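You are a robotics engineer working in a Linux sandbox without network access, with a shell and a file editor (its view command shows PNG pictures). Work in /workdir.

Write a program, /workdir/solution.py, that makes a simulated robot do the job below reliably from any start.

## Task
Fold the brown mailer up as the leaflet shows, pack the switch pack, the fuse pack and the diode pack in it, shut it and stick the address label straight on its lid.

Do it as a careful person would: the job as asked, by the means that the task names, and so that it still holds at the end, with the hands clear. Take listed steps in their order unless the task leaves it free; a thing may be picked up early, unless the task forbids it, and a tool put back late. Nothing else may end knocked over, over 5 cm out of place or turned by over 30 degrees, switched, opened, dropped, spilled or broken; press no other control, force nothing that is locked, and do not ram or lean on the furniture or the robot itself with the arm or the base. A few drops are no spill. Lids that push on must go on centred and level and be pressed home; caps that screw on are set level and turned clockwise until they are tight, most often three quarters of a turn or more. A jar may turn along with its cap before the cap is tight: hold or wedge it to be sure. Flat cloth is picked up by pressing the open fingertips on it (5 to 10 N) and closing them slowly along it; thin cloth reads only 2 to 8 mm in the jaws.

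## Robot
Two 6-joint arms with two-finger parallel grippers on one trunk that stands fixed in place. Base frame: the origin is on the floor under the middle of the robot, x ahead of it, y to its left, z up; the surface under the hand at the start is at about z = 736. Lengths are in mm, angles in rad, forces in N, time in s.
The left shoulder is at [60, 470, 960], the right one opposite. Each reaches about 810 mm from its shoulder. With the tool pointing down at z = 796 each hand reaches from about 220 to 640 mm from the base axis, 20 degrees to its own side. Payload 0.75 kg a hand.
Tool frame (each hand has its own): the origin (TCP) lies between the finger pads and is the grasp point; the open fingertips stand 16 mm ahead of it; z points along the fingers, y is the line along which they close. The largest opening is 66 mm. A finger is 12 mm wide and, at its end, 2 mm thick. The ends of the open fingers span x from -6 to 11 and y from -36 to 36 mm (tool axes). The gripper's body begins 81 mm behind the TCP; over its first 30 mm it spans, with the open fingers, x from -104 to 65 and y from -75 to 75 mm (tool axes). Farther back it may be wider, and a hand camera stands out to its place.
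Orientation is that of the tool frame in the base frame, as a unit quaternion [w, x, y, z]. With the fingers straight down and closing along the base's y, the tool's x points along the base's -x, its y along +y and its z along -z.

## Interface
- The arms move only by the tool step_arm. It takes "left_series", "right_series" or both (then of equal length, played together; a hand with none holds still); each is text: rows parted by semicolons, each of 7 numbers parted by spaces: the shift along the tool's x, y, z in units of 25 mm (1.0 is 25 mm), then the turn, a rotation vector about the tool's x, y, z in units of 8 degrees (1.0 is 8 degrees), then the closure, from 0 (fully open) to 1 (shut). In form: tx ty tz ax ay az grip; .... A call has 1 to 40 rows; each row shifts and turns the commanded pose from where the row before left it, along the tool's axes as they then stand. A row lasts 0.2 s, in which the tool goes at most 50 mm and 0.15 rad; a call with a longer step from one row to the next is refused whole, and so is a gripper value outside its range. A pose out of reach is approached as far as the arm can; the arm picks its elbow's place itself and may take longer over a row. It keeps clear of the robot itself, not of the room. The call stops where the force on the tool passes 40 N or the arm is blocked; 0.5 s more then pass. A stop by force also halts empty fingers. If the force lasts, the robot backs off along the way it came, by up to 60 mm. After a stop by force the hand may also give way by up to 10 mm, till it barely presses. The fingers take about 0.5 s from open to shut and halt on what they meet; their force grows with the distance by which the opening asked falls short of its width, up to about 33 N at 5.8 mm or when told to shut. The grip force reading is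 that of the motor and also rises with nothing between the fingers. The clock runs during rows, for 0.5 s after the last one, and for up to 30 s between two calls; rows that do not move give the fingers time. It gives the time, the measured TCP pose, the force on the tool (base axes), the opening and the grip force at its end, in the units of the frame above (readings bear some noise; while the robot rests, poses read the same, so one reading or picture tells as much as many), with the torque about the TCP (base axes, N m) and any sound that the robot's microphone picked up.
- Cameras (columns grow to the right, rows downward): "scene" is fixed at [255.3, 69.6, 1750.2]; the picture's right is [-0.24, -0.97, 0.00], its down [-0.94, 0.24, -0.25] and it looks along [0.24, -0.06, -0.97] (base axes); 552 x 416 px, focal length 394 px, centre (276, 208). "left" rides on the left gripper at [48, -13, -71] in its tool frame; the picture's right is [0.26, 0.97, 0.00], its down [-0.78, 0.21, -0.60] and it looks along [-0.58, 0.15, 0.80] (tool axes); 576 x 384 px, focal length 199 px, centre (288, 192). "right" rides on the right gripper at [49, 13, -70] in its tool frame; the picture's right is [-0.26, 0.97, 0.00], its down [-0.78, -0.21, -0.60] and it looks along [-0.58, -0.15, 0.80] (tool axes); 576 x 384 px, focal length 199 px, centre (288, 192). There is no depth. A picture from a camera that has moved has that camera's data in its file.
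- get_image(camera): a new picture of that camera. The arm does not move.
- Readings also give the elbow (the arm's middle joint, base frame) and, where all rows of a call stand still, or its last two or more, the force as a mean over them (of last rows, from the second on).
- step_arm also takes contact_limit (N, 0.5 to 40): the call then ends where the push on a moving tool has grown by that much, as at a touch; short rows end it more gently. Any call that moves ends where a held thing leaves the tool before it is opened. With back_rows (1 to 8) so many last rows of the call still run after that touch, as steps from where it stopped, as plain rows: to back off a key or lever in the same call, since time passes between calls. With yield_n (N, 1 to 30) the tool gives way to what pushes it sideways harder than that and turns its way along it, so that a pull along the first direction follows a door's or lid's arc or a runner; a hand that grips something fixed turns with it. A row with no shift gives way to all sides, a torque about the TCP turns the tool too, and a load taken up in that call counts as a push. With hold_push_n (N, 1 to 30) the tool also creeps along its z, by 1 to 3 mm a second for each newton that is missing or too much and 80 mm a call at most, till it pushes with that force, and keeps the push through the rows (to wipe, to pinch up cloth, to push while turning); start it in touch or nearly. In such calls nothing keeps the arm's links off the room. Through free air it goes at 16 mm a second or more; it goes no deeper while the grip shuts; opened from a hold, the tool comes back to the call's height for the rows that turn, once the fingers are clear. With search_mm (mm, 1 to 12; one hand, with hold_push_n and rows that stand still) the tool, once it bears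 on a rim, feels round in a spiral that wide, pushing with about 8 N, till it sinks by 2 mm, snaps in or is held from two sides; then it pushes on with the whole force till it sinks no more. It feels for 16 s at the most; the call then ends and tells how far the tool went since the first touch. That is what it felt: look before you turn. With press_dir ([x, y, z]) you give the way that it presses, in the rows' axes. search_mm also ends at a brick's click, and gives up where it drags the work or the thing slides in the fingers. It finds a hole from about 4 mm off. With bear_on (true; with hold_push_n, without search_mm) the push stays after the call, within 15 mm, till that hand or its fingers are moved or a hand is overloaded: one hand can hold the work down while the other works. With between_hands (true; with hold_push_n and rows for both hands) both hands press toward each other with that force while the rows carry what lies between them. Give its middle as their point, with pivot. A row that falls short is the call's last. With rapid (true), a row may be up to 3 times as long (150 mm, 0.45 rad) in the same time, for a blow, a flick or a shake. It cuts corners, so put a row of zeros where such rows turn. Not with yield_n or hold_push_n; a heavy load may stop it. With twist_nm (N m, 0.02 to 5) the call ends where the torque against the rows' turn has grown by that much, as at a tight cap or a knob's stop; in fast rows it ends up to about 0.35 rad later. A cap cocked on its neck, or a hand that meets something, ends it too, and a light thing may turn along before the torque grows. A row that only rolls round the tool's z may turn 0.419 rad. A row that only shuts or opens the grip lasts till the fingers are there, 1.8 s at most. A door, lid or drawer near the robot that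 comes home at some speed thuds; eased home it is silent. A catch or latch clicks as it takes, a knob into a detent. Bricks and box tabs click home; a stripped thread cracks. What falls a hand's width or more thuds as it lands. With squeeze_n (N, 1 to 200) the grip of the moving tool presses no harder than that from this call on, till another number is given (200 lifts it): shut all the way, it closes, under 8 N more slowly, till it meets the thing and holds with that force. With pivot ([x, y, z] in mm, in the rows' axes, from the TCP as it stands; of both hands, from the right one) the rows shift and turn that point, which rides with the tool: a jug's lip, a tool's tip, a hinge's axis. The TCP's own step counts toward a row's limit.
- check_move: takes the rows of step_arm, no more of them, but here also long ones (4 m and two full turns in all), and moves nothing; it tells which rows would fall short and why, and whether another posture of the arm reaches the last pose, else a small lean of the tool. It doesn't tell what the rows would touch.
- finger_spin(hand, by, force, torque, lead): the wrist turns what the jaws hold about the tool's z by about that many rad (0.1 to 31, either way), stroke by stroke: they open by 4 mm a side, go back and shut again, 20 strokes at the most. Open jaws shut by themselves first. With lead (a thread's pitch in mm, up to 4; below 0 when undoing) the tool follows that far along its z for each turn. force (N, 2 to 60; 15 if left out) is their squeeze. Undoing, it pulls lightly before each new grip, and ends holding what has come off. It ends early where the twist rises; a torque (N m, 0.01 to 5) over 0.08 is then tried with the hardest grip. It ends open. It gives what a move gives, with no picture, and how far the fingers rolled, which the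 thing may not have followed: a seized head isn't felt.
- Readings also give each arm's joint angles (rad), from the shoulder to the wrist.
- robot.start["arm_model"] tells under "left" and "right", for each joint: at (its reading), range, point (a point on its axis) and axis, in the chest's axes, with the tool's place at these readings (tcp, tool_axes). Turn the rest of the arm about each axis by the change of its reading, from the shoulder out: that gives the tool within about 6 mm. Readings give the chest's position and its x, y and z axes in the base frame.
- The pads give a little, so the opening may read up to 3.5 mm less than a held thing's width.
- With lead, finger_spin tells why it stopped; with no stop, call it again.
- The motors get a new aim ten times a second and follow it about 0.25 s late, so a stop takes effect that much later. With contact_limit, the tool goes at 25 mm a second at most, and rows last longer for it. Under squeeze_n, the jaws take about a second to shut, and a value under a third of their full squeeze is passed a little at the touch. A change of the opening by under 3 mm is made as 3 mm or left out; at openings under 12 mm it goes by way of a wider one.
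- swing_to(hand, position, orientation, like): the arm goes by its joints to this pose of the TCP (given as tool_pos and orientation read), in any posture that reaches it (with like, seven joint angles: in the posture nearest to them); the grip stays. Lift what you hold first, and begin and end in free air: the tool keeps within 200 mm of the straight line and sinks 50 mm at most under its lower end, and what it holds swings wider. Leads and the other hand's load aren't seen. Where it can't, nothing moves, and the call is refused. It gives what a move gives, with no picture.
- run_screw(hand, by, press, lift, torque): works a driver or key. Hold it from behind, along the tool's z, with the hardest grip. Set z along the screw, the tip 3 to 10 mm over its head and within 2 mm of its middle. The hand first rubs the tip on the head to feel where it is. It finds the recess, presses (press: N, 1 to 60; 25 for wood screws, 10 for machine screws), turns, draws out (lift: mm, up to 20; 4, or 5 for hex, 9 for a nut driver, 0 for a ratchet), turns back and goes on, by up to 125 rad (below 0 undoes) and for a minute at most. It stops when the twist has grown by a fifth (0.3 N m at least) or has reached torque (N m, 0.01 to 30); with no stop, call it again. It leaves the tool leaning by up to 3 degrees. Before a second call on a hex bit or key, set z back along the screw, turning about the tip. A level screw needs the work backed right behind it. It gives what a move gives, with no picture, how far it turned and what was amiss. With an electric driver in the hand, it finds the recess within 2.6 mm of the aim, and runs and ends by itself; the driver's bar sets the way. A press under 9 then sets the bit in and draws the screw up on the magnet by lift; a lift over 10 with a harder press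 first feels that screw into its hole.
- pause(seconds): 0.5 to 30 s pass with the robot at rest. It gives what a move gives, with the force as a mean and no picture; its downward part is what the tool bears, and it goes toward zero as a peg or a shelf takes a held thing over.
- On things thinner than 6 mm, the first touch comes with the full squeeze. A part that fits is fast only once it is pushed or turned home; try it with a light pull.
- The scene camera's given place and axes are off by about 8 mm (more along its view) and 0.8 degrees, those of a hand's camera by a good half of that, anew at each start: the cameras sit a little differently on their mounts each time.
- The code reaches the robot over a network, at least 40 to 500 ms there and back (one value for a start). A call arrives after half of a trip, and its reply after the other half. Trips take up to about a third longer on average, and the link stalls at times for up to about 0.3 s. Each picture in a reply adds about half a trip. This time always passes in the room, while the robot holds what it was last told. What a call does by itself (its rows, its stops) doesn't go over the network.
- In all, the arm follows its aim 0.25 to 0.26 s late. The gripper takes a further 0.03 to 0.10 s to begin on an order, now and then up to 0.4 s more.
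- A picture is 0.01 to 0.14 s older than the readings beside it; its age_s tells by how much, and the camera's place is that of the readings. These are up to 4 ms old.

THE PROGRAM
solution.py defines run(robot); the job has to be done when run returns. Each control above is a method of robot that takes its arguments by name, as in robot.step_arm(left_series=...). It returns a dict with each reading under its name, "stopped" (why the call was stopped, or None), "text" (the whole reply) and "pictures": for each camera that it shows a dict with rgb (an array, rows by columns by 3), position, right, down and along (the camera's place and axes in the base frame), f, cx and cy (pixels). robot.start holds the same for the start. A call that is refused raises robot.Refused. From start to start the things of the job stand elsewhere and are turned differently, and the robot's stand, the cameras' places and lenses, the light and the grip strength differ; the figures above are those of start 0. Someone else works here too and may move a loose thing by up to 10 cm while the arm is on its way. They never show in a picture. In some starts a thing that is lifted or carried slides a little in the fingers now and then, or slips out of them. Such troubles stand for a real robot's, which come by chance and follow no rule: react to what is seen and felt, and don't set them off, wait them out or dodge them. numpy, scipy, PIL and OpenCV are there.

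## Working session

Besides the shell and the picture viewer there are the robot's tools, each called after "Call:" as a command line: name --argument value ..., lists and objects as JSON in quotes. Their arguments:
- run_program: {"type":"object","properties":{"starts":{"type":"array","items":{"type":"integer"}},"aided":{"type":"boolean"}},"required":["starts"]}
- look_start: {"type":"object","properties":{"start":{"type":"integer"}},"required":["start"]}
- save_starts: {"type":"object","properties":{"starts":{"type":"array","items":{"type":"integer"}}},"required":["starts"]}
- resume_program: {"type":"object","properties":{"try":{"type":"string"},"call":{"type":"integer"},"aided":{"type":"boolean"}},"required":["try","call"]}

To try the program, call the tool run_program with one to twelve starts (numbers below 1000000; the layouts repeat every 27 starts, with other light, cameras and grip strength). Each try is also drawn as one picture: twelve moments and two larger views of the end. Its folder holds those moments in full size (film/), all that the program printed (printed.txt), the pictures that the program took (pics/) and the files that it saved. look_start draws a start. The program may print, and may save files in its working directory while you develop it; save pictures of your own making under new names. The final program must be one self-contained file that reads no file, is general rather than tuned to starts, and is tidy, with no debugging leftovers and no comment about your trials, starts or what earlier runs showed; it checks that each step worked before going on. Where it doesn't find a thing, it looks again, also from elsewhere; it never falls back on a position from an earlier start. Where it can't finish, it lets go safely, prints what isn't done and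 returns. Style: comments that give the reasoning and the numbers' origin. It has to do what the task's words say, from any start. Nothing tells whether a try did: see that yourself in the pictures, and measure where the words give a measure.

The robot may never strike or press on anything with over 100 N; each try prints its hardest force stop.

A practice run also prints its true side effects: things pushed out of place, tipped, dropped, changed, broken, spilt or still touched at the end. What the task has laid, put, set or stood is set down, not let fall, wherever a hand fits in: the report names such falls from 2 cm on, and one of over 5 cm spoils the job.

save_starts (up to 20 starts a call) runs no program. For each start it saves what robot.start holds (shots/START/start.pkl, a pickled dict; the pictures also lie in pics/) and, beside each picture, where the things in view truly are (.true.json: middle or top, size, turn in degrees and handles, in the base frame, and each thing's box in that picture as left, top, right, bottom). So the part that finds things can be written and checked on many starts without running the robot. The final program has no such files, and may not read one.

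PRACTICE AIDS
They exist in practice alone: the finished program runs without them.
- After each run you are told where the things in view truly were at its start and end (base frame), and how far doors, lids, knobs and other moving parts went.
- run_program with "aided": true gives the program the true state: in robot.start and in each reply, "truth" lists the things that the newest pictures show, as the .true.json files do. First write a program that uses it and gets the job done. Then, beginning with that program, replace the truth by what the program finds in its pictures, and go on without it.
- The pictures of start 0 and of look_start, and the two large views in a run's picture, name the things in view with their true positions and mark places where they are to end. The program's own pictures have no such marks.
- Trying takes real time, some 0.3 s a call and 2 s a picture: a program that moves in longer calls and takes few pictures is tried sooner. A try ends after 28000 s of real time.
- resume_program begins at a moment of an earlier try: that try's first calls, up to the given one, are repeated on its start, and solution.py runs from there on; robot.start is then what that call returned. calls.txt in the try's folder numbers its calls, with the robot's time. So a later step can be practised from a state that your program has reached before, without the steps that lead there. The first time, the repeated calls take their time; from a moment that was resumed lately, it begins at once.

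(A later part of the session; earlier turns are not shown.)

```bash
cd /workdir && ls && wc -l src/*.py dev/*.py
```

```text
all.sh
build.py
dev
go.sh
l.sh
lg.sh
lib.py
mock
pics
runs
shots
solution.py
src
src_ctx6
start0
tru.py
v
    23 src/00_head.py
    99 src/10_geometry.py
   155 src/20_mailer.py
    92 src/30_kinematics.py
   226 src/35_arms.py
   192 src/40_vision.py
   147 src/50_room.py
   245 src/55_strokes.py
   184 src/58_planning.py
   177 src/60_bench.py
   150 src/65_handling.py
    76 src/70_folding.py
    56 dev/aid.py
    80 dev/base.py
    21 dev/cal1.py
    27 dev/cal2.py
    17 dev/cal3.py
    34 dev/cal4.py
    18 dev/cal5.py
    20 dev/col.py
     4 dev/ed.py
    60 dev/hooks.py
    10 dev/lg.py
    31 dev/mkrooms.py
    29 dev/mock.py
   125 dev/mot.py
    53 dev/rect0.py
    49 dev/rect1.py
    12 dev/sheet.py
     9 dev/st.py
    22 dev/st2.py
     4 dev/st3.py
    13 dev/st4.py
     4 dev/st5.py
    21 dev/t1.py
     5 dev/t10.py
    28 dev/t11.py
     9 dev/t12.py
    26 dev/t2.py
    32 dev/t3.py
    13 dev/t4.py
    13 dev/t5.py
    19 dev/t6.py
    12 dev/t7.py
    20 dev/t8.py
    12 dev/t9.py
    20 dev/tr.py
    13 dev/tr2.py
    13 dev/tr3.py
    13 dev/util.py
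     7 dev/ways.py
    14 dev/why.py
    12 dev/x_back.py
     7 dev/x_cal.py
    29 dev/x_creep.py
    30 dev/x_lag.py
     8 dev/x_lock.py
     9 dev/x_park.py
    32 dev/x_pry.py
    44 dev/x_scoop.py
    56 dev/x_slow.py
  2981 total
```

```bash
cd /workdir && cat src/70_folding.py && cat dev/x_back.py && cat dev/aid.py
```

```text
# ---------------------------------------------------------------------------
# The folds
# ---------------------------------------------------------------------------

UPPER_ROLLS = (90, 135, 180, 225, 270)


def on_card(xs, ys):
    return [(sign * x, y, CARD) for sign in BOTH for x in xs for y in ys]


def out_of_line(across, limit):
    """A push that is far to one side of the hold spins the blank or twists it up."""
    return lambda a, b: ((a - b) @ across / limit) ** 4


def tip_up(shape):
    """With the back wall held down, all that lies before it is one long lever."""
    first, last = ({'bottom': angle, 'back wall': angle, 'front wall': 8} for angle in (32, 92))
    return Task([raising(shape, 'front wall', (-50, -25, 25, 50), first, 1.8, [last]),
                 pressing(shape, on_card((10, 35, 60), (70, 78)), [shape.bent(last)], -18 * Z - 4 * Y)], out_of_line(X, 45))


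def lift_front_wall(shape):
    """Take the front wall while the blank is tipped up, set the bottom down and bend the wall up against the table."""
    goals = {'bottom': 0, 'front wall': max(shape.slope('front wall'), 55)}, {'front wall': 118}, {'front wall': 70}
    return Task([pinching(shape, 'front wall', spots_on('front wall', 42, (-55, -28, 28, 55), MID), goals)])


def crease_wall(shape, end):
    """A crease springs back by nearly half, so a wall stands only after it has been folded almost flat."""
    wall = f'{end} wall'
    now = shape.angles[wall]
    name, out, slide = ('lid', 82, -72 * Y) if end == 'back' else (wall, 50, NO_PUSH)
    ways = all_ways(spots_on(name, out, (-58, -25, 25, 58)), ENDS[end] * np.arange(30, 151, 15), (15, 22, 30, 42),
                    UPPER_ROLLS, follows=(0.2, 0.35, 0.5, 0.65))
    stroke = sweeping(shape, name, ways, {wall: 170}, dwell=8, back_to=(88 - now) / (170 - now), slide=slide,
                      rubbing=['front wall'] * (end == 'back'), force=5)
    holder = pressing(shape, on_card([140], (-25, 0, 25)), [shape.bent({wall: a}) for a in (120, 145, 170)],
                      3 * ENDS[end] * Y - 20 * Z)
    return Task([stroke, holder], out_of_line(X, 90))


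def holding_front(shape, side, toward=0.0):
    """A pinch on the front wall, away from the side that is worked on."""
    spots = [(-SIDES[side] * x, -94, MID) for x in (28, 45, 62)]
    return pinching(shape, 'front wall', spots, push=toward * SIDES[side] * X - 11 * Z, least=91)


def fold_ear(shape, side, end):
    """The finger pushes low down, where it hardly bends the wall.  It may brush the other ear."""
    name, sx, sy = f'{side} {end} ear', SIDES[side], ENDS[end]
    ways = all_ways([(117 * sx, 70 * sy, 0)], sy * (90 - sx * np.arange(10, 81, 10)), (32, 37, 42, 48), ALL_ROUND[::2],
                    follows=(0.15, 0.25, 0.35, 0.5))
    others = [f'{side} {other} ear' for other in ENDS if other != end]
    return Task([sweeping(shape, name, ways, {name: 146}, dwell=5, rubbing=others, back_to=0.45, haste=2.5), holding_front(shape, side)])


def side_angles(side, outer, top, inner):
    return {f'{side} outer wall': outer, f'{side} wall top': top, f'{side} inner wall': inner}


def raise_side(shape, side):
    """The push is made in line with the hand that holds the front wall."""
    along = SIDES[side] * np.array([28, 37])
    return Task([raising(shape, f'{side} inner wall', along, side_angles(side, 36, 6, 5), 1.5, 6), holding_front(shape, side, 2)])


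def roll_side(shape, side):
    """Of the two creases at the wall's top, the first has to be bent fully before the second gives way;
    else the tab stays above its slot.  So the finger bears close to them at that stage."""
    name, now = f'{side} inner wall', [shape.angles[n] for n in side_angles(side, 0, 0, 0)]
    stages = ((60, 4, 4), 16), ((90, 12, 8), 31), ((90, 97, 20), 32), ((90, 88, 55), 18), ((90, 90, 90), 12)
    goals = [(side_angles(side, *np.maximum(angles, np.minimum(now, 88))), nearer) for angles, nearer in stages]
    ways = astride(name, spots_on(name, 46, range(-28, 29, 7)), range(-42, 43, 6), [48], 1)
    return Task([doubling(shape, name, f'{side} outer wall', ways, goals, 1.6), holding_front(shape, side, 2)])
STEPS=[(tip_up,1,{'bottom':42,'back wall':42},lambda A:A['back wall']>25),
 (lift_front_wall,0,{'bottom':0,'front wall':62},lambda A:A['front wall']>35),
 (lambda s:crease_wall(s,'back'),0,{'back wall':95},lambda A:A['back wall']>70),
 (lambda s:crease_wall(s,'front'),0,{'front wall':95},lambda A:A['front wall']>82)]
for d in SIDES:
    STEPS+=[(lambda s,d=d,e=e:fold_ear(s,d,e),0,{f'{d} {e} ear':82,f'{e} wall':90},lambda A,n=f'{d} {e} ear':A[n]>68) for e in ('back','front')]
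    sl=lambda A,d=d:sum(A[n] for n in side_angles(d,0,0,0))
    STEPS+=[(lambda s,d=d:raise_side(s,d),0,side_angles(d,12,0,0),lambda A,sl=sl:sl(A)>6),
      (lambda s,d=d:roll_side(s,d),0,side_angles(d,90,90,90),lambda A,sl=sl:sl(A)>255)]
def main(robot):
    fine('perform',8)
    steps(begin(robot,Handler),STEPS)
_view=Rig.view
def _aided_view(self,arm=None):
    v=_view(self,arm)
    if B.mailer is not None: B.mailer=B.mailer.bent(SPY.angles())
    return v
Rig.view=_aided_view
LAST=[0]; OUT=[{}]
def show_look(b,r,*a):
    t=SPY.tstr().replace(', ',',')
    if t!=LAST[0] and not any(x.push.any() for x in b.rig.arms): LAST[0]=t; return f'{ps(b.mailer.pose)} {t}'
trace(Bench,'look',show_look)
trace(Handler,'drag',lambda b,r,parts,track:ps(track[-1]))
trace(Handler,'engage',lambda b,r,*a:' '.join(map(wstr,r)))
def begin(robot,cls):
    global B
    if robot.start['time']>1:
        B=b=cls.__new__(cls); b.rig=Rig.__new__(Rig); b.rig.robot=Spy(robot); b.rig.left,b.rig.right=b.rig.arms=[Arm.__new__(Arm) for _ in range(2)]; load(b)
    else:
        B=b=cls(Spy(robot))
        b.rig.move(*[Path(a).through(joint_line(a.q,PARKED)) for a in b.rig.arms])
        log('scatter',b.calibrate(),ps(b.mailer.pose),b.rig.table_z,SPY.tstr()); save(b,'cal')
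    return b
def run(robot):
    try: main(robot)
    except Exception: log(' < '.join(f'{f.name}:{f.lineno}' for f in traceback.extract_tb(sys.exc_info()[2])[::-1]),repr(sys.exc_info()[1]))
    raise SystemExit('test')
trace(Handler,'tow',lambda b,r,parts,track:wstr(parts[0])+ps(track[-1]))
def steps(b,STEPS,tries=2):
    for i,(t,tog,out,done) in enumerate(STEPS):
      for k in range(tries+1):
        if done(b.mailer.angles): break
        if k==tries: return
        def later():
            s=b.shape.bent(out)
            for t,_,o,_ in STEPS[i+1:]: yield t(s); s=s.bent(o)
        OUT[0]=out; task=t(b.shape); log('step',i,[len(k.ways.cost) for k in task.strokes])
        try:
            parts=b.engage(task,later(),tog)
            save(b,''); b.perform(parts); b.look(*[p.arm for p in parts]); save(b,'')
        except Setback as e: log('SETBACK',i,e); b.recover()
    log('DONE')
def fine(name,rows=8):
    """log the true angles every few rows of this method"""
    f=getattr(Handler,name)
    def g(b,*a,**k):
        global CALL_ROWS
        CALL_ROWS=rows; take=Rig.take; seen=[SPY.angles()]; o=[]
        def t(s,r):
            take(s,r); A=SPY.angles(); d={n:v for n,v in A.items() if abs(v-seen[0].get(n,0))>2.5}
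            if d: seen[0].update(d); m=SPY.truth['brown mailer']; o.append(' '.join(f'{SHORT[k]}{v:.0f}' for k,v in d.items())+(f" T{m['tilt']:.0f}" if m['tilt']>1.5 else ''))
        Rig.take=t
        try: return f(b,*a,**k)
        finally:
            CALL_ROWS=40; Rig.take=take
            if o: log(name,'|'.join(o))
    setattr(Handler,name,g)
```

```bash
cd /workdir && cat src/00_head.py src/10_geometry.py src/20_mailer.py src/55_strokes.py
```

```text
"""Fold the brown mailer, pack it, shut it and label it.

Lengths are in mm and forces in N.  Joint angles are in rad, all other angles
in degrees.  A pose is a 4 x 4 matrix; most helpers also take stacks of them.
"""
import copy
import itertools
import re
from collections import namedtuple

import cv2
import numpy as np
from scipy import ndimage, optimize, sparse
from scipy.sparse.csgraph import dijkstra
from scipy.spatial.transform import Rotation


class Setback(Exception):
    """A step went wrong in such a way that a new look and a new try may help."""


class GiveUp(Exception):
    """The job cannot be finished."""
# ---------------------------------------------------------------------------
# Geometry
# ---------------------------------------------------------------------------

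X, Y, Z = np.eye(3)
LEVEL = np.array([1.0, 1.0, 0.0])


def norm(v):
    return np.linalg.norm(v, axis=-1)


def unit(v):
    v = np.asarray(v, float)
    return v / np.maximum(norm(v), 1e-12)[..., None]


def dot(a, b):
    return (np.asarray(a) * b).sum(-1)


def sind(angle):
    return np.sin(np.radians(angle))


def cosd(angle):
    return np.cos(np.radians(angle))


def wrap(angle, period=360.0):
    return (angle + period / 2) % period - period / 2


def pose_of(axes=np.eye(3), origin=np.zeros(3)):
    axes, origin = np.asarray(axes, float), np.asarray(origin, float)
    pose = np.zeros(np.broadcast_shapes(axes.shape[:-2], origin.shape[:-1]) + (4, 4))
    pose[..., :3, :3], pose[..., :3, 3], pose[..., 3, 3] = axes, origin, 1
    return pose


def shift(offset):
    return pose_of(origin=offset)


def rotate(pose, vector):
    return np.einsum('...ij,...j->...i', pose[..., :3, :3], np.asarray(vector, float))


def apply(pose, point):
    return rotate(pose, point) + pose[..., :3, 3]


def inverse(pose):
    back = pose_of(np.swapaxes(pose[..., :3, :3], -1, -2))
    back[..., :3, 3] = -rotate(back, pose[..., :3, 3])
    return back


def turn(axis, angle, through=np.zeros(3)):
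    """Rotation about a line."""
    k = np.cross(np.eye(3), axis)
    angle = np.asarray(angle, float)[..., None, None]
    pose = pose_of(np.eye(3) + sind(angle) * k + (1 - cosd(angle)) * (k @ k))
    pose[..., :3, 3] = through - rotate(pose, through)
    return pose


def nudge(twist):
    """The small motion given by a rotation vector (rad) and a shift."""
    return pose_of(Rotation.from_rotvec(twist[..., :3]).as_matrix(), twist[..., 3:])


def twist_of(pose):
    return np.concatenate([Rotation.from_matrix(pose[..., :3, :3]).as_rotvec(), pose[..., :3, 3]], -1)


def lying(x, y, z, yaw):
    """The pose of a thing that lies level."""
    return shift(np.stack(np.broadcast_arrays(x, y, z), -1)) @ turn(Z, yaw)


def heading(vector):
    return np.degrees(np.arctan2(vector[..., 1], vector[..., 0]))


def yaw_of(pose):
    return heading(pose[..., :3, 0])


def between(a, b, share, point=np.zeros(3)):
    """Poses from a to b in which the given point of the body goes straight."""
    share = np.asarray(share, float)[:, None]
    axes = a @ nudge(share * twist_of(inverse(a) @ b))
    return placed(axes, point, (1 - share) * apply(a, point) + share * apply(b, point))


def placed(orientation, point, target):
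    """The pose with this orientation that has the body's point at the target."""
    return pose_of(orientation[..., :3, :3], target - rotate(orientation, point))
# ---------------------------------------------------------------------------
# The mailer
# ---------------------------------------------------------------------------
# Its frame lies on the table under the middle of the bottom, with x along the
# long side and y toward the lid.  The outlines are the die-cut shape of the
# flat blank in that frame.  Hinges lie halfway up the card, and their angles
# count from flat (0) toward the finished box (90).

CARD = 3.0
MID = CARD / 2
SIDES, ENDS = {'right': 1, 'left': -1}, {'back': 1, 'front': -1}

Panel = namedtuple('Panel', 'parent hinge outward outline')


def mirrored(half):
    return half + [(-x, y) for x, y in half[::-1] if x]


def die_cut():
    panels = {}

    def add(name, parent, hinge, outward, outline, flip=(1, 1)):
        outline = np.array(outline, float) * flip
        if cv2.contourArea(outline.astype(np.float32), True) < 0:
            outline = outline[::-1]
        panels[name] = Panel(parent, np.r_[np.multiply(hinge, flip), MID],
                             np.r_[np.multiply(outward, flip), 0.0], outline)

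    # The bottom's angle is how far the mailer is tipped up about its back edge.
    add('bottom', None, (0, 51.5), (0, -1), mirrored([(83.2, -51.5), (83.2, 51.5)]))
    add('front wall', 'bottom', (0, -51.5), (0, -1),
        mirrored([(0, -103.3), (7.5, -106.2), (11.3, -114.3), (80, -114.3), (80, -51.5)]))
    add('back wall', 'bottom', (0, 51.5), (0, 1), mirrored([(80, 51.5), (80, 114.5)]))
    add('lid', 'back wall', (0, 114.5), (0, 1), mirrored([(72.3, 114.5), (72.3, 213.8)]))
    add('tuck', 'lid', (0, 213.8), (0, 1),
        mirrored([(67.5, 213.8), (67.5, 251), (64.9, 261), (57.5, 268.3), (47.5, 271)]))
    for side, sx in SIDES.items():
        for end, sy in ENDS.items():
            add(f'{side} {end} ear', f'{end} wall', (80, 83), (1, 0),
                [(80, 54.8), (124.5, 54.8), (127.5, 58), (127.5, 96.5), (102.5, 111.2), (80, 112.5)], (sx, sy))
        add(f'{side} outer wall', 'bottom', (83.2, 0), (1, 0),
            [(83.2, -53), (146.4, -53), (146.4, 53), (83.2, 53)], (sx, 1))
        add(f'{side} wall top', f'{side} outer wall', (146.4, 0), (1, 0),
            [(146.4, -49.5), (153, -49.5), (153, 49.5), (146.4, 49.5)], (sx, 1))
        add(f'{side} inner wall', f'{side} wall top', (153, 0), (1, 0),
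            [(153, -49), (215, -46), (215, 46), (153, 49)], (sx, 1))
        add(f'{side} wing', 'lid', (72.3, 163), (1, 0),
            [(72.3, 116.9), (88, 121.3), (98, 127), (112.3, 140.6), (125.9, 159.4), (125.9, 188.9),
             (72.3, 208.3)], (sx, 1))
    return panels


PANELS = die_cut()
NAMES = list(PANELS)


def hinge_axis(name):
    return np.cross(PANELS[name].outward, Z)


def carried_by(name):
    """The panel and all that hang on it."""
    return [name] + [n for child in NAMES if PANELS[child].parent == name for n in carried_by(child)]


def edge_samples(spacing=4.0):
    """Points along every panel's outline: their panel, place and outward normal."""
    rows = []
    for index, panel in enumerate(PANELS.values()):
        for a, b in zip(panel.outline, np.roll(panel.outline, -1, 0)):
            count = int(norm(b - a) / spacing)
            along = unit(b - a)
            rows += [[index, *(a + (b - a) * (k + 1) / (count + 1)), MID, along[1], -along[0], 0]
                     for k in range(count)]
    rows = np.array(rows)
    return rows[:, 0].astype(int), rows[:, 1:4], rows[:, 4:]


def panel_chart(scale=2, reach=280):
    """A function that tells which panel a point of the flat blank is on (-1: none)."""
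    chart = np.zeros((2 * reach * scale,) * 2, np.uint8)
    for index, panel in enumerate(PANELS.values()):
        cv2.fillPoly(chart, [np.rint((panel.outline + reach) * scale).astype(np.int32)], index + 1)

    def lookup(points):
        cell = np.clip(np.rint((points[..., :2] + reach) * scale), 0, len(chart) - 1).astype(int)
        return chart[cell[..., 1], cell[..., 0]].astype(int) - 1
    return lookup


def hull_sides(outline):
    """The outward normals of a convex hull's sides, and a point on each."""
    hull = cv2.convexHull(outline.astype(np.float32))[:, 0]
    hull = np.c_[hull, np.zeros(len(hull))]
    return unit(np.cross(np.roll(hull, -1, 0) - hull, Z)), hull


EDGE_PANEL, EDGE_POINT, EDGE_NORMAL = edge_samples()
panel_at = panel_chart()
PANEL_SIDES = {name: hull_sides(panel.outline) for name, panel in PANELS.items()}


class Mailer:
    """Where the mailer lies and how far each of its hinges is bent."""

    def __init__(self, pose=np.eye(4), angles=None):
        self.pose = pose
        self.angles = {**dict.fromkeys(NAMES, 0.0), **(angles or {})}
        self.frame = {None: pose}
        for name, panel in PANELS.items():
            self.frame[name] = self.frame[panel.parent] @ turn(hinge_axis(name), self.angles[name], panel.hinge)
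        self.frames = np.array([self.frame[name] for name in NAMES])

    def at(self, pose):
        return Mailer(pose, self.angles)

    def bent(self, angles):
        return Mailer(self.pose, {**self.angles, **angles})

    def slope(self, name):
        """The sum of the hinges' angles from the bottom out to this panel."""
        return self.angles[name] + self.slope(PANELS[name].parent) if name else 0.0

    def locked(self, side):
        """Whether this side's wall is rolled in all the way."""
        return self.slope(f'{side} inner wall') > 255

    def corners(self, name):
        outline = PANELS[name].outline
        return apply(self.frame[name], np.c_[outline, np.full(len(outline), MID)])

    def cast(self, eye, points):
        """For rays from the eye through the points: the first panel hit (-1: none)
        and how far behind the point that is."""
        back = inverse(self.frames)
        start = apply(back, eye)[:, None]
        ray = (points - eye) @ self.frames[:, :3, :3]
        share = (MID - start[..., 2]) / np.where(abs(ray[..., 2]) < 1e-9, 1e-9, ray[..., 2])
        hit = panel_at(start + share[..., None] * ray) == np.arange(len(NAMES))[:, None]
        share = np.where(hit & (share > 0), share, np.inf)
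        first = share.min(0)
        return np.where(first < np.inf, share.argmin(0), -1), (first - 1) * norm(points - eye)

    def distance(self, points, names=NAMES):
        """From each point to the nearest of these panels; it comes out a little short off their corners."""
        flat = np.ascontiguousarray(points.reshape(-1, 3).T, np.float32)
        nearest = np.full(flat.shape[1], np.inf, np.float32)
        for name in names:
            normals, corners = PANEL_SIDES[name]
            normals = rotate(self.frame[name], np.vstack([Z, normals]))
            offsets = dot(normals, apply(self.frame[name], np.vstack([MID * Z, corners])))
            beyond = np.float32(normals) @ flat - np.float32(offsets)[:, None]
            nearest = np.minimum(nearest, np.maximum(abs(beyond[0]) - MID, 0) ** 2 + beyond[1:].max(0, initial=0) ** 2)
        return np.sqrt(nearest).reshape(points.shape[:-1])
# ---------------------------------------------------------------------------
# Strokes: what a hand does, told in the mailer's frame
# ---------------------------------------------------------------------------
# A stroke can be made in many ways, with the hand leaning this way or that.
# All of them are worked out together, so that the arms can take their pick.

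DOWN = turn(Y, 180)
BOTH = (1, -1)
ALL_ROUND = np.arange(0, 360, 15)

# axes: the tool's orientation.  spot: where it touches, on the flat blank.  finger: the
# one that touches (+-1, along the tool's y).  follow: the share of a panel's turn that the tool makes too.
Ways = namedtuple('Ways', 'axes spot finger follow cost')
# A pose on a stroke, for each way.  shape is how the mailer is bent by then;
# the hand has to be clear of all its panels but those named in touching.
Key = namedtuple('Key', 'tool gap shape touching speed push wait', defaults=((), 60.0, NO_PUSH, 0.0))


def leaning(azimuth, elevation, roll):
    """The orientation that has the wrist in this direction from the tip.  At roll 180
    the big camera is uppermost; at 90 the finger +1 is, at 270 the finger -1."""
    return turn(Z, azimuth) @ turn(Y, 90 - np.asarray(elevation)) @ DOWN @ turn(Z, -np.asarray(roll))


def all_ways(spots, azimuths, elevations, rolls, fingers=(1,), follows=(0,)):
    spot, azimuth, elevation, roll, finger, follow = map(np.array, zip(*itertools.product(
        spots, azimuths, elevations, rolls, fingers, follows)))
    return Ways(leaning(azimuth, elevation, roll), spot.astype(float), finger, follow, np.zeros(len(spot)))


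def some(ways, index):
    return Ways(*(values[index] for values in ways))


def fingertip(finger, gap):
    return TIP + np.multiply.outer(finger, Y) * gap / 2


def touching(axes, finger, gap, point, toward):
    """The tool pose in which the fingertip's corner that leads in this direction is at the point."""
    lead = np.clip(8 * rotate(inverse(axes), toward), -1, 1)
    return placed(axes, fingertip(finger, gap) + lead * (np.ptp(TIP_X) / 2, 0 if gap else 1.5, 0), point)


def backed_off(key, back=30.0, up=12.0):
    return key._replace(tool=shift(up * Z) @ key.tool @ shift(-back * Z), speed=100.0, push=NO_PUSH, wait=0.0)


class Stroke:
    """The ways in which keys_for(shape, ways) leaves the hand clear of table and mailer.
    The first two keys are free of the card; the third touches it or takes hold."""

    def __init__(self, shape, ways, keys_for, also_clear_of=()):
        self.keys_for = keys_for
        keys = keys_for(shape, ways)
        room, alive = np.full((2, len(ways.cost)), np.inf), np.arange(len(ways.cost))
        for key in keys[len(keys) // 2:] + keys[:len(keys) // 2] + [keys[2]._replace(shape=s) for s in also_clear_of]:
            hand = hand_balls(key.gap)
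            balls = moved_balls(key.tool[alive], hand)
            gaps = np.minimum(key.shape.distance(balls[..., :3], [n for n in NAMES if n not in key.touching]) - hand[:, 3],
                              1.5 * (balls[..., 2] - hand[:, 3]))
            # The farther from the tips, the less sure is a ball's place relative to the card.
            shares = (gaps + 1) / (np.minimum(0.17 * (TIP_Z - hand[:, 2]), 20) + 1)
            room[:, alive] = np.minimum(room[:, alive], [part.min(1) for part in np.split(shares, [20], 1)])
            alive = alive[room[:, alive].min(0) > 0.3]
        # A finger that brushes the card does less harm than the hand's body.
        self.ways = some(ways._replace(cost=ways.cost + [2, 5] @ np.maximum([[1.0], [1.25]] - room, 0) ** 2), alive)
        self.keys = [key._replace(tool=key.tool[alive]) for key in keys]

    def thinned(self, count):
        """A copy with no more than that many ways, cheap ones by preference."""
        kept = np.argsort(self.ways.cost + np.random.default_rng(0).uniform(0, 3, len(self.ways.cost)))[:count]
        thin = copy.copy(self)
        thin.ways, thin.keys = some(self.ways, kept), [key._replace(tool=key.tool[kept]) for key in self.keys]
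        return thin

    def single(self, index, shape):
        """The keys of one way, for the mailer's shape as it is known now."""
        return [key._replace(tool=key.tool[0]) for key in self.keys_for(shape, some(self.ways, [index]))]


def pressing(shape, spots, also_clear_of=(), push=-18 * Z):
    """The shut fingertips come down on one of these spots (in the mailer's frame)."""
    def keys_for(shape, ways):
        on = Key(touching(ways.axes, 1, 0, ways.spot, -Z), 0, shape, speed=12, push=push, wait=0.2)
        return [backed_off(on, 20, 25), backed_off(on, 0, 6), on]

    ways = all_ways(spots, ALL_ROUND[::2], (43, 54, 68), (90, 135, 180, 225, 270))
    return Stroke(shape, ways, keys_for, also_clear_of)


def flap_length(name):
    panel = PANELS[name]
    return ((panel.outline - panel.hinge[:2]) @ panel.outward[:2]).max()


def spots_on(name, out, along, z=0.0):
    """Points of the blank that far out from a panel's hinge and along it; z = 0 is the underside."""
    panel = PANELS[name]
    return [panel.hinge * LEVEL + o * panel.outward + a * hinge_axis(name) + z * Z
            for o in np.atleast_1d(out) for a in along]


def astride(name, spots, skews, pitches=(0,), finger=-1):
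    """Ways in which the hand points at a flat panel's hinge from outside, with a finger toward each face.
    The upper (1) or the lower (-1) finger does the work.  follow is how far the hand is pitched up about the hinge."""
    outward = PANELS[name].outward
    ways = all_ways(spots, heading(outward) + np.array(skews), [0], (90, 270), follows=pitches)
    return ways._replace(finger=finger * np.sign(ways.axes[:, 2, 1]), cost=3 + 3 * ways.axes[:, :3, 2] @ outward)


def on_the_way(shape, goals, step=18.0):
    """The shapes from this one through each of the goals, no more than a step apart in the sum of their angles."""
    shapes = [shape]
    for goal in goals:
        start = shapes[-1]
        count = int(sum(abs(angle - start.angles[n]) for n, angle in goal.items()) / step) + 1
        shapes += [start.bent({n: start.angles[n] + (angle - start.angles[n]) * k / count for n, angle in goal.items()})
                   for k in range(1, count + 1)]
    return shapes


def raising(shape, name, along, goal, lift, shove, then=()):
    """Raise a flap that lies flat to the goal, at one of these places along its cut edge, which takes the force lift.
    If further goals are given, the finger lets go, slips under the flap and carries it on to them.

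    No finger gets under card on a table.  But a steep finger that stands on the table and presses its pad
    against the cut edge carries it up by friction.  The blank yields to that push, and the arm falls back
    by some mm now and then; so the finger goes on shoving the blank toward the other hand while it rises."""
    outward, axis = PANELS[name].outward, hinge_axis(name)

    def keys_for(shape, ways):
        def key(bent, out, up=0.0, pitch=ways.follow, overlap=0.0, push=NO_PUSH, **more):
            frame = np.eye(4) if bent is shape else bent.frame[name]
            point = apply(frame, ways.spot - overlap * outward) + out * outward + up * Z
            return Key(touching(turn(axis, pitch) @ ways.axes, ways.finger, OPEN, point, -Z), OPEN, bent, (name,),
                       push=rotate(frame, push), **more)

        press, shapes = -shove * outward, on_the_way(shape, [goal], 13)[1:]
        near = key(shape, 5, 6)
        keys = [backed_off(near, 20, 15), near, key(shape, 3.5, push=-4 * Z, speed=12, wait=0.2),
                key(shape, 0, push=press / 4 - 3 * Z, speed=8), key(shape, -2, push=press - 2 * Z, speed=4, wait=0.4)]
        keys += [key(bent, -2 - 8 * k / len(shapes), push=press + lift * Z, speed=25) for k, bent in enumerate(shapes, 1)]
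        keys.append(key(shapes[-1], 10, 5))
        if then:
            keys += [key(shape, 10, 12, 48), key(shape, -6, 6, 48, 14)]
            keys += [key(bent, -6, 0, 48, 16, speed=100) for bent in on_the_way(shape, then, 36)[1:]]
            keys += [keys[-3], keys[-5]]
        return keys + [backed_off(keys[-1], 25, 10)]

    ways = astride(name, spots_on(name, flap_length(name), along, 0.6), (-24, -12, 0, 12, 24), (66, 74, 82))
    return Stroke(shape, ways._replace(cost=6 * ways.cost + (ways.follow < 70)), keys_for)


def under_edge(shape, name, ways, axes, face, gap=OPEN):
    """The tool pose in which a finger bears on a flap's underside with its tip at the way's spot; or, while
    the finger's face (given as a direction toward the tip) leans over the flap, with that face on the flap's edge."""
    panel, frame = PANELS[name], shape.frame[name]
    overlap = flap_length(name) - (ways.spot - panel.hinge) @ panel.outward
    face = rotate(inverse(frame), face)
    lean = np.maximum(np.arctan2(-face[:, 2], -face @ panel.outward), 0)[:, None]
    point = ways.spot + overlap[:, None] * ((1 - np.cos(lean)) * panel.outward - np.sin(lean) * Z)
    return touching(axes, ways.finger, gap, apply(frame, point), frame[:3, 2])


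def doubling(shape, name, base, ways, goals, dwell):
    """Fold a flap over until it lies on the base panel, from the side of the fold: one finger pushes it round,
    the other stays just behind the base, and the hand shuts on the two.  Each goal gives the hinges' angles
    and how much nearer to the fold than its spot the finger bears by then.  follow is how far the hand turns."""
    sandwich = [name, PANELS[name].parent, base] + [n for n in NAMES if n.endswith('ear')]

    def keys_for(shape, ways):
        shapes, nearer = [shape], [0.0]
        for angles, by in goals:
            leg = on_the_way(shapes[-1], [angles], 24)[1:]
            shapes, nearer = shapes + leg, nearer + [*np.linspace(nearer[-1], by, len(leg) + 1)[1:]]
        arc = []
        for bent, by in zip(shapes, nearer):
            left = shapes[-1].slope(name) - bent.slope(name)
            frame = shapes[-1].frame[base] @ turn(hinge_axis(name), -np.clip(left - 15, 0, ways.follow))
            axes, across = frame @ ways.axes, frame[:, :3, 2]
            here = ways._replace(spot=ways.spot - by * PANELS[name].outward)
            height = apply(inverse(bent.frame[base]) @ bent.frame[name], here.spot[0])[2]
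            gap = min((height + 2) / (across[0] @ bent.frame[base][:3, 2]), OPEN) * (left < 200)
            tool = under_edge(bent, name, here, axes, axes[:, :3, 2] - FINGER_TAPER * across, gap)
            arc.append(Key(tool, gap, bent, sandwich, speed=22 if left < 150 else 60))
        near = arc[0]._replace(tool=arc[0].tool @ shift(-8 * Z))
        off = arc[-1]._replace(tool=arc[-1].tool @ shift(-4 * Z), gap=36.0, wait=0.4)
        return [backed_off(near), near, *arc, arc[-1]._replace(gap=0.0, wait=dwell), off,
                backed_off(off, 25, 0)._replace(gap=OPEN, speed=50), backed_off(off, 70, 0)._replace(gap=OPEN)]

    return Stroke(shape, ways, keys_for)


def sweeping(shape, name, ways, goal, gap=0.0, dwell=0.0, lead=6.0, rubbing=(), back_to=0.0, slide=NO_PUSH, haste=1.0, force=0.0):
    """Push a panel's underside, sliding on it by so much, until the hinges have the goal's
    angles; dwell; then ease off along the same arc, to the share back_to of the way."""
    def keys_for(shape, ways):
        def key(share, off=0.0, slid=1.0):
            bent = shape.bent({n: (1 - share) * shape.angles[n] + share * goal[n] for n in goal})
            frame = bent.frame[name]
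            axis = rotate(frame, hinge_axis(next(iter(goal))))
            axes = turn(axis, ways.follow * min(haste * share, 1) * sum(goal[n] - shape.angles[n] for n in goal)) @ ways.axes
            point = apply(frame, ways.spot + slid * slide - off * Z)
            point[:, 2] = np.maximum(point[:, 2], 3.0)
            return Key(touching(axes, ways.finger, gap, point, frame[:3, 2]), gap, bent, rubbing, push=force * share * (not off) * frame[:3, 2])

        first, last = key(0, lead, 0), key(back_to, lead)
        arc = [key(share, 0, min(1.5 * share, 1)) for share in np.linspace(0, 1, 7)[1:]]
        home = [key(share) for share in np.linspace(1, back_to, 5)[1:-1]]
        return [backed_off(first), first, *arc[:-1], arc[-1]._replace(wait=dwell), *home, last, backed_off(last)]

    return Stroke(shape, ways, keys_for)


def pinching(shape, name, spots, goals=(), dwell=0.0, also_clear_of=(), push=NO_PUSH, least=38):
    """Take a flap by its faces, lead it through these goals, dwelling at the last but one, and let go.
    No second hand is needed: the table takes the hinge's moment under the rest of the blank."""
    def keys_for(shape, ways):
        def key(bent, gap=0.0, **more):
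            return Key(bent.frame[name] @ placed(ways.axes, TIP, ways.spot), gap, bent, (name,), **more)

        # The hand cannot lie flatter than 38 degrees; a lower flap is scooped up by the closing fingers.
        lack = max(least - shape.slope(name), 0)
        held = shape.bent({name: shape.angles[name] + lack})
        keys = [key(held, min(28 + 1.7 * lack, OPEN))._replace(shape=shape, touching=()), key(held, wait=1.0, push=push)]
        for goal in goals:
            if goal is goals[-1]:
                keys[-1] = keys[-1]._replace(wait=keys[-1].wait + dwell)
            keys += map(key, on_the_way(keys[-1].shape, [goal])[1:])
        keys.append(key(keys[-1].shape, 36 if goals else keys[0].gap, wait=0.6))
        return [backed_off(keys[0], 40, 5), *keys, backed_off(keys[-1], 40, 5)]

    return Stroke(shape, astride(name, spots, np.arange(-50, 51, 12.5)), keys_for, also_clear_of)


def handles(shape):
    """The pinches by which the mailer can be towed."""
    grips = {'front wall': spots_on('front wall', 42, (-55, -28, 28, 55), MID)}
    for side in SIDES:
        if shape.locked(side):
            grips[f'{side} outer wall'] = spots_on(f'{side} outer wall', 45, (-25, 0, 25), 4.8)
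        elif shape.slope(f'{side} outer wall') < 10:
            grips[f'{side} inner wall'] = spots_on(f'{side} inner wall', 42, (-28, 0, 28), MID)
    return [pinching(shape, name, spots) for name, spots in grips.items() if shape.slope(name) > 16]
```

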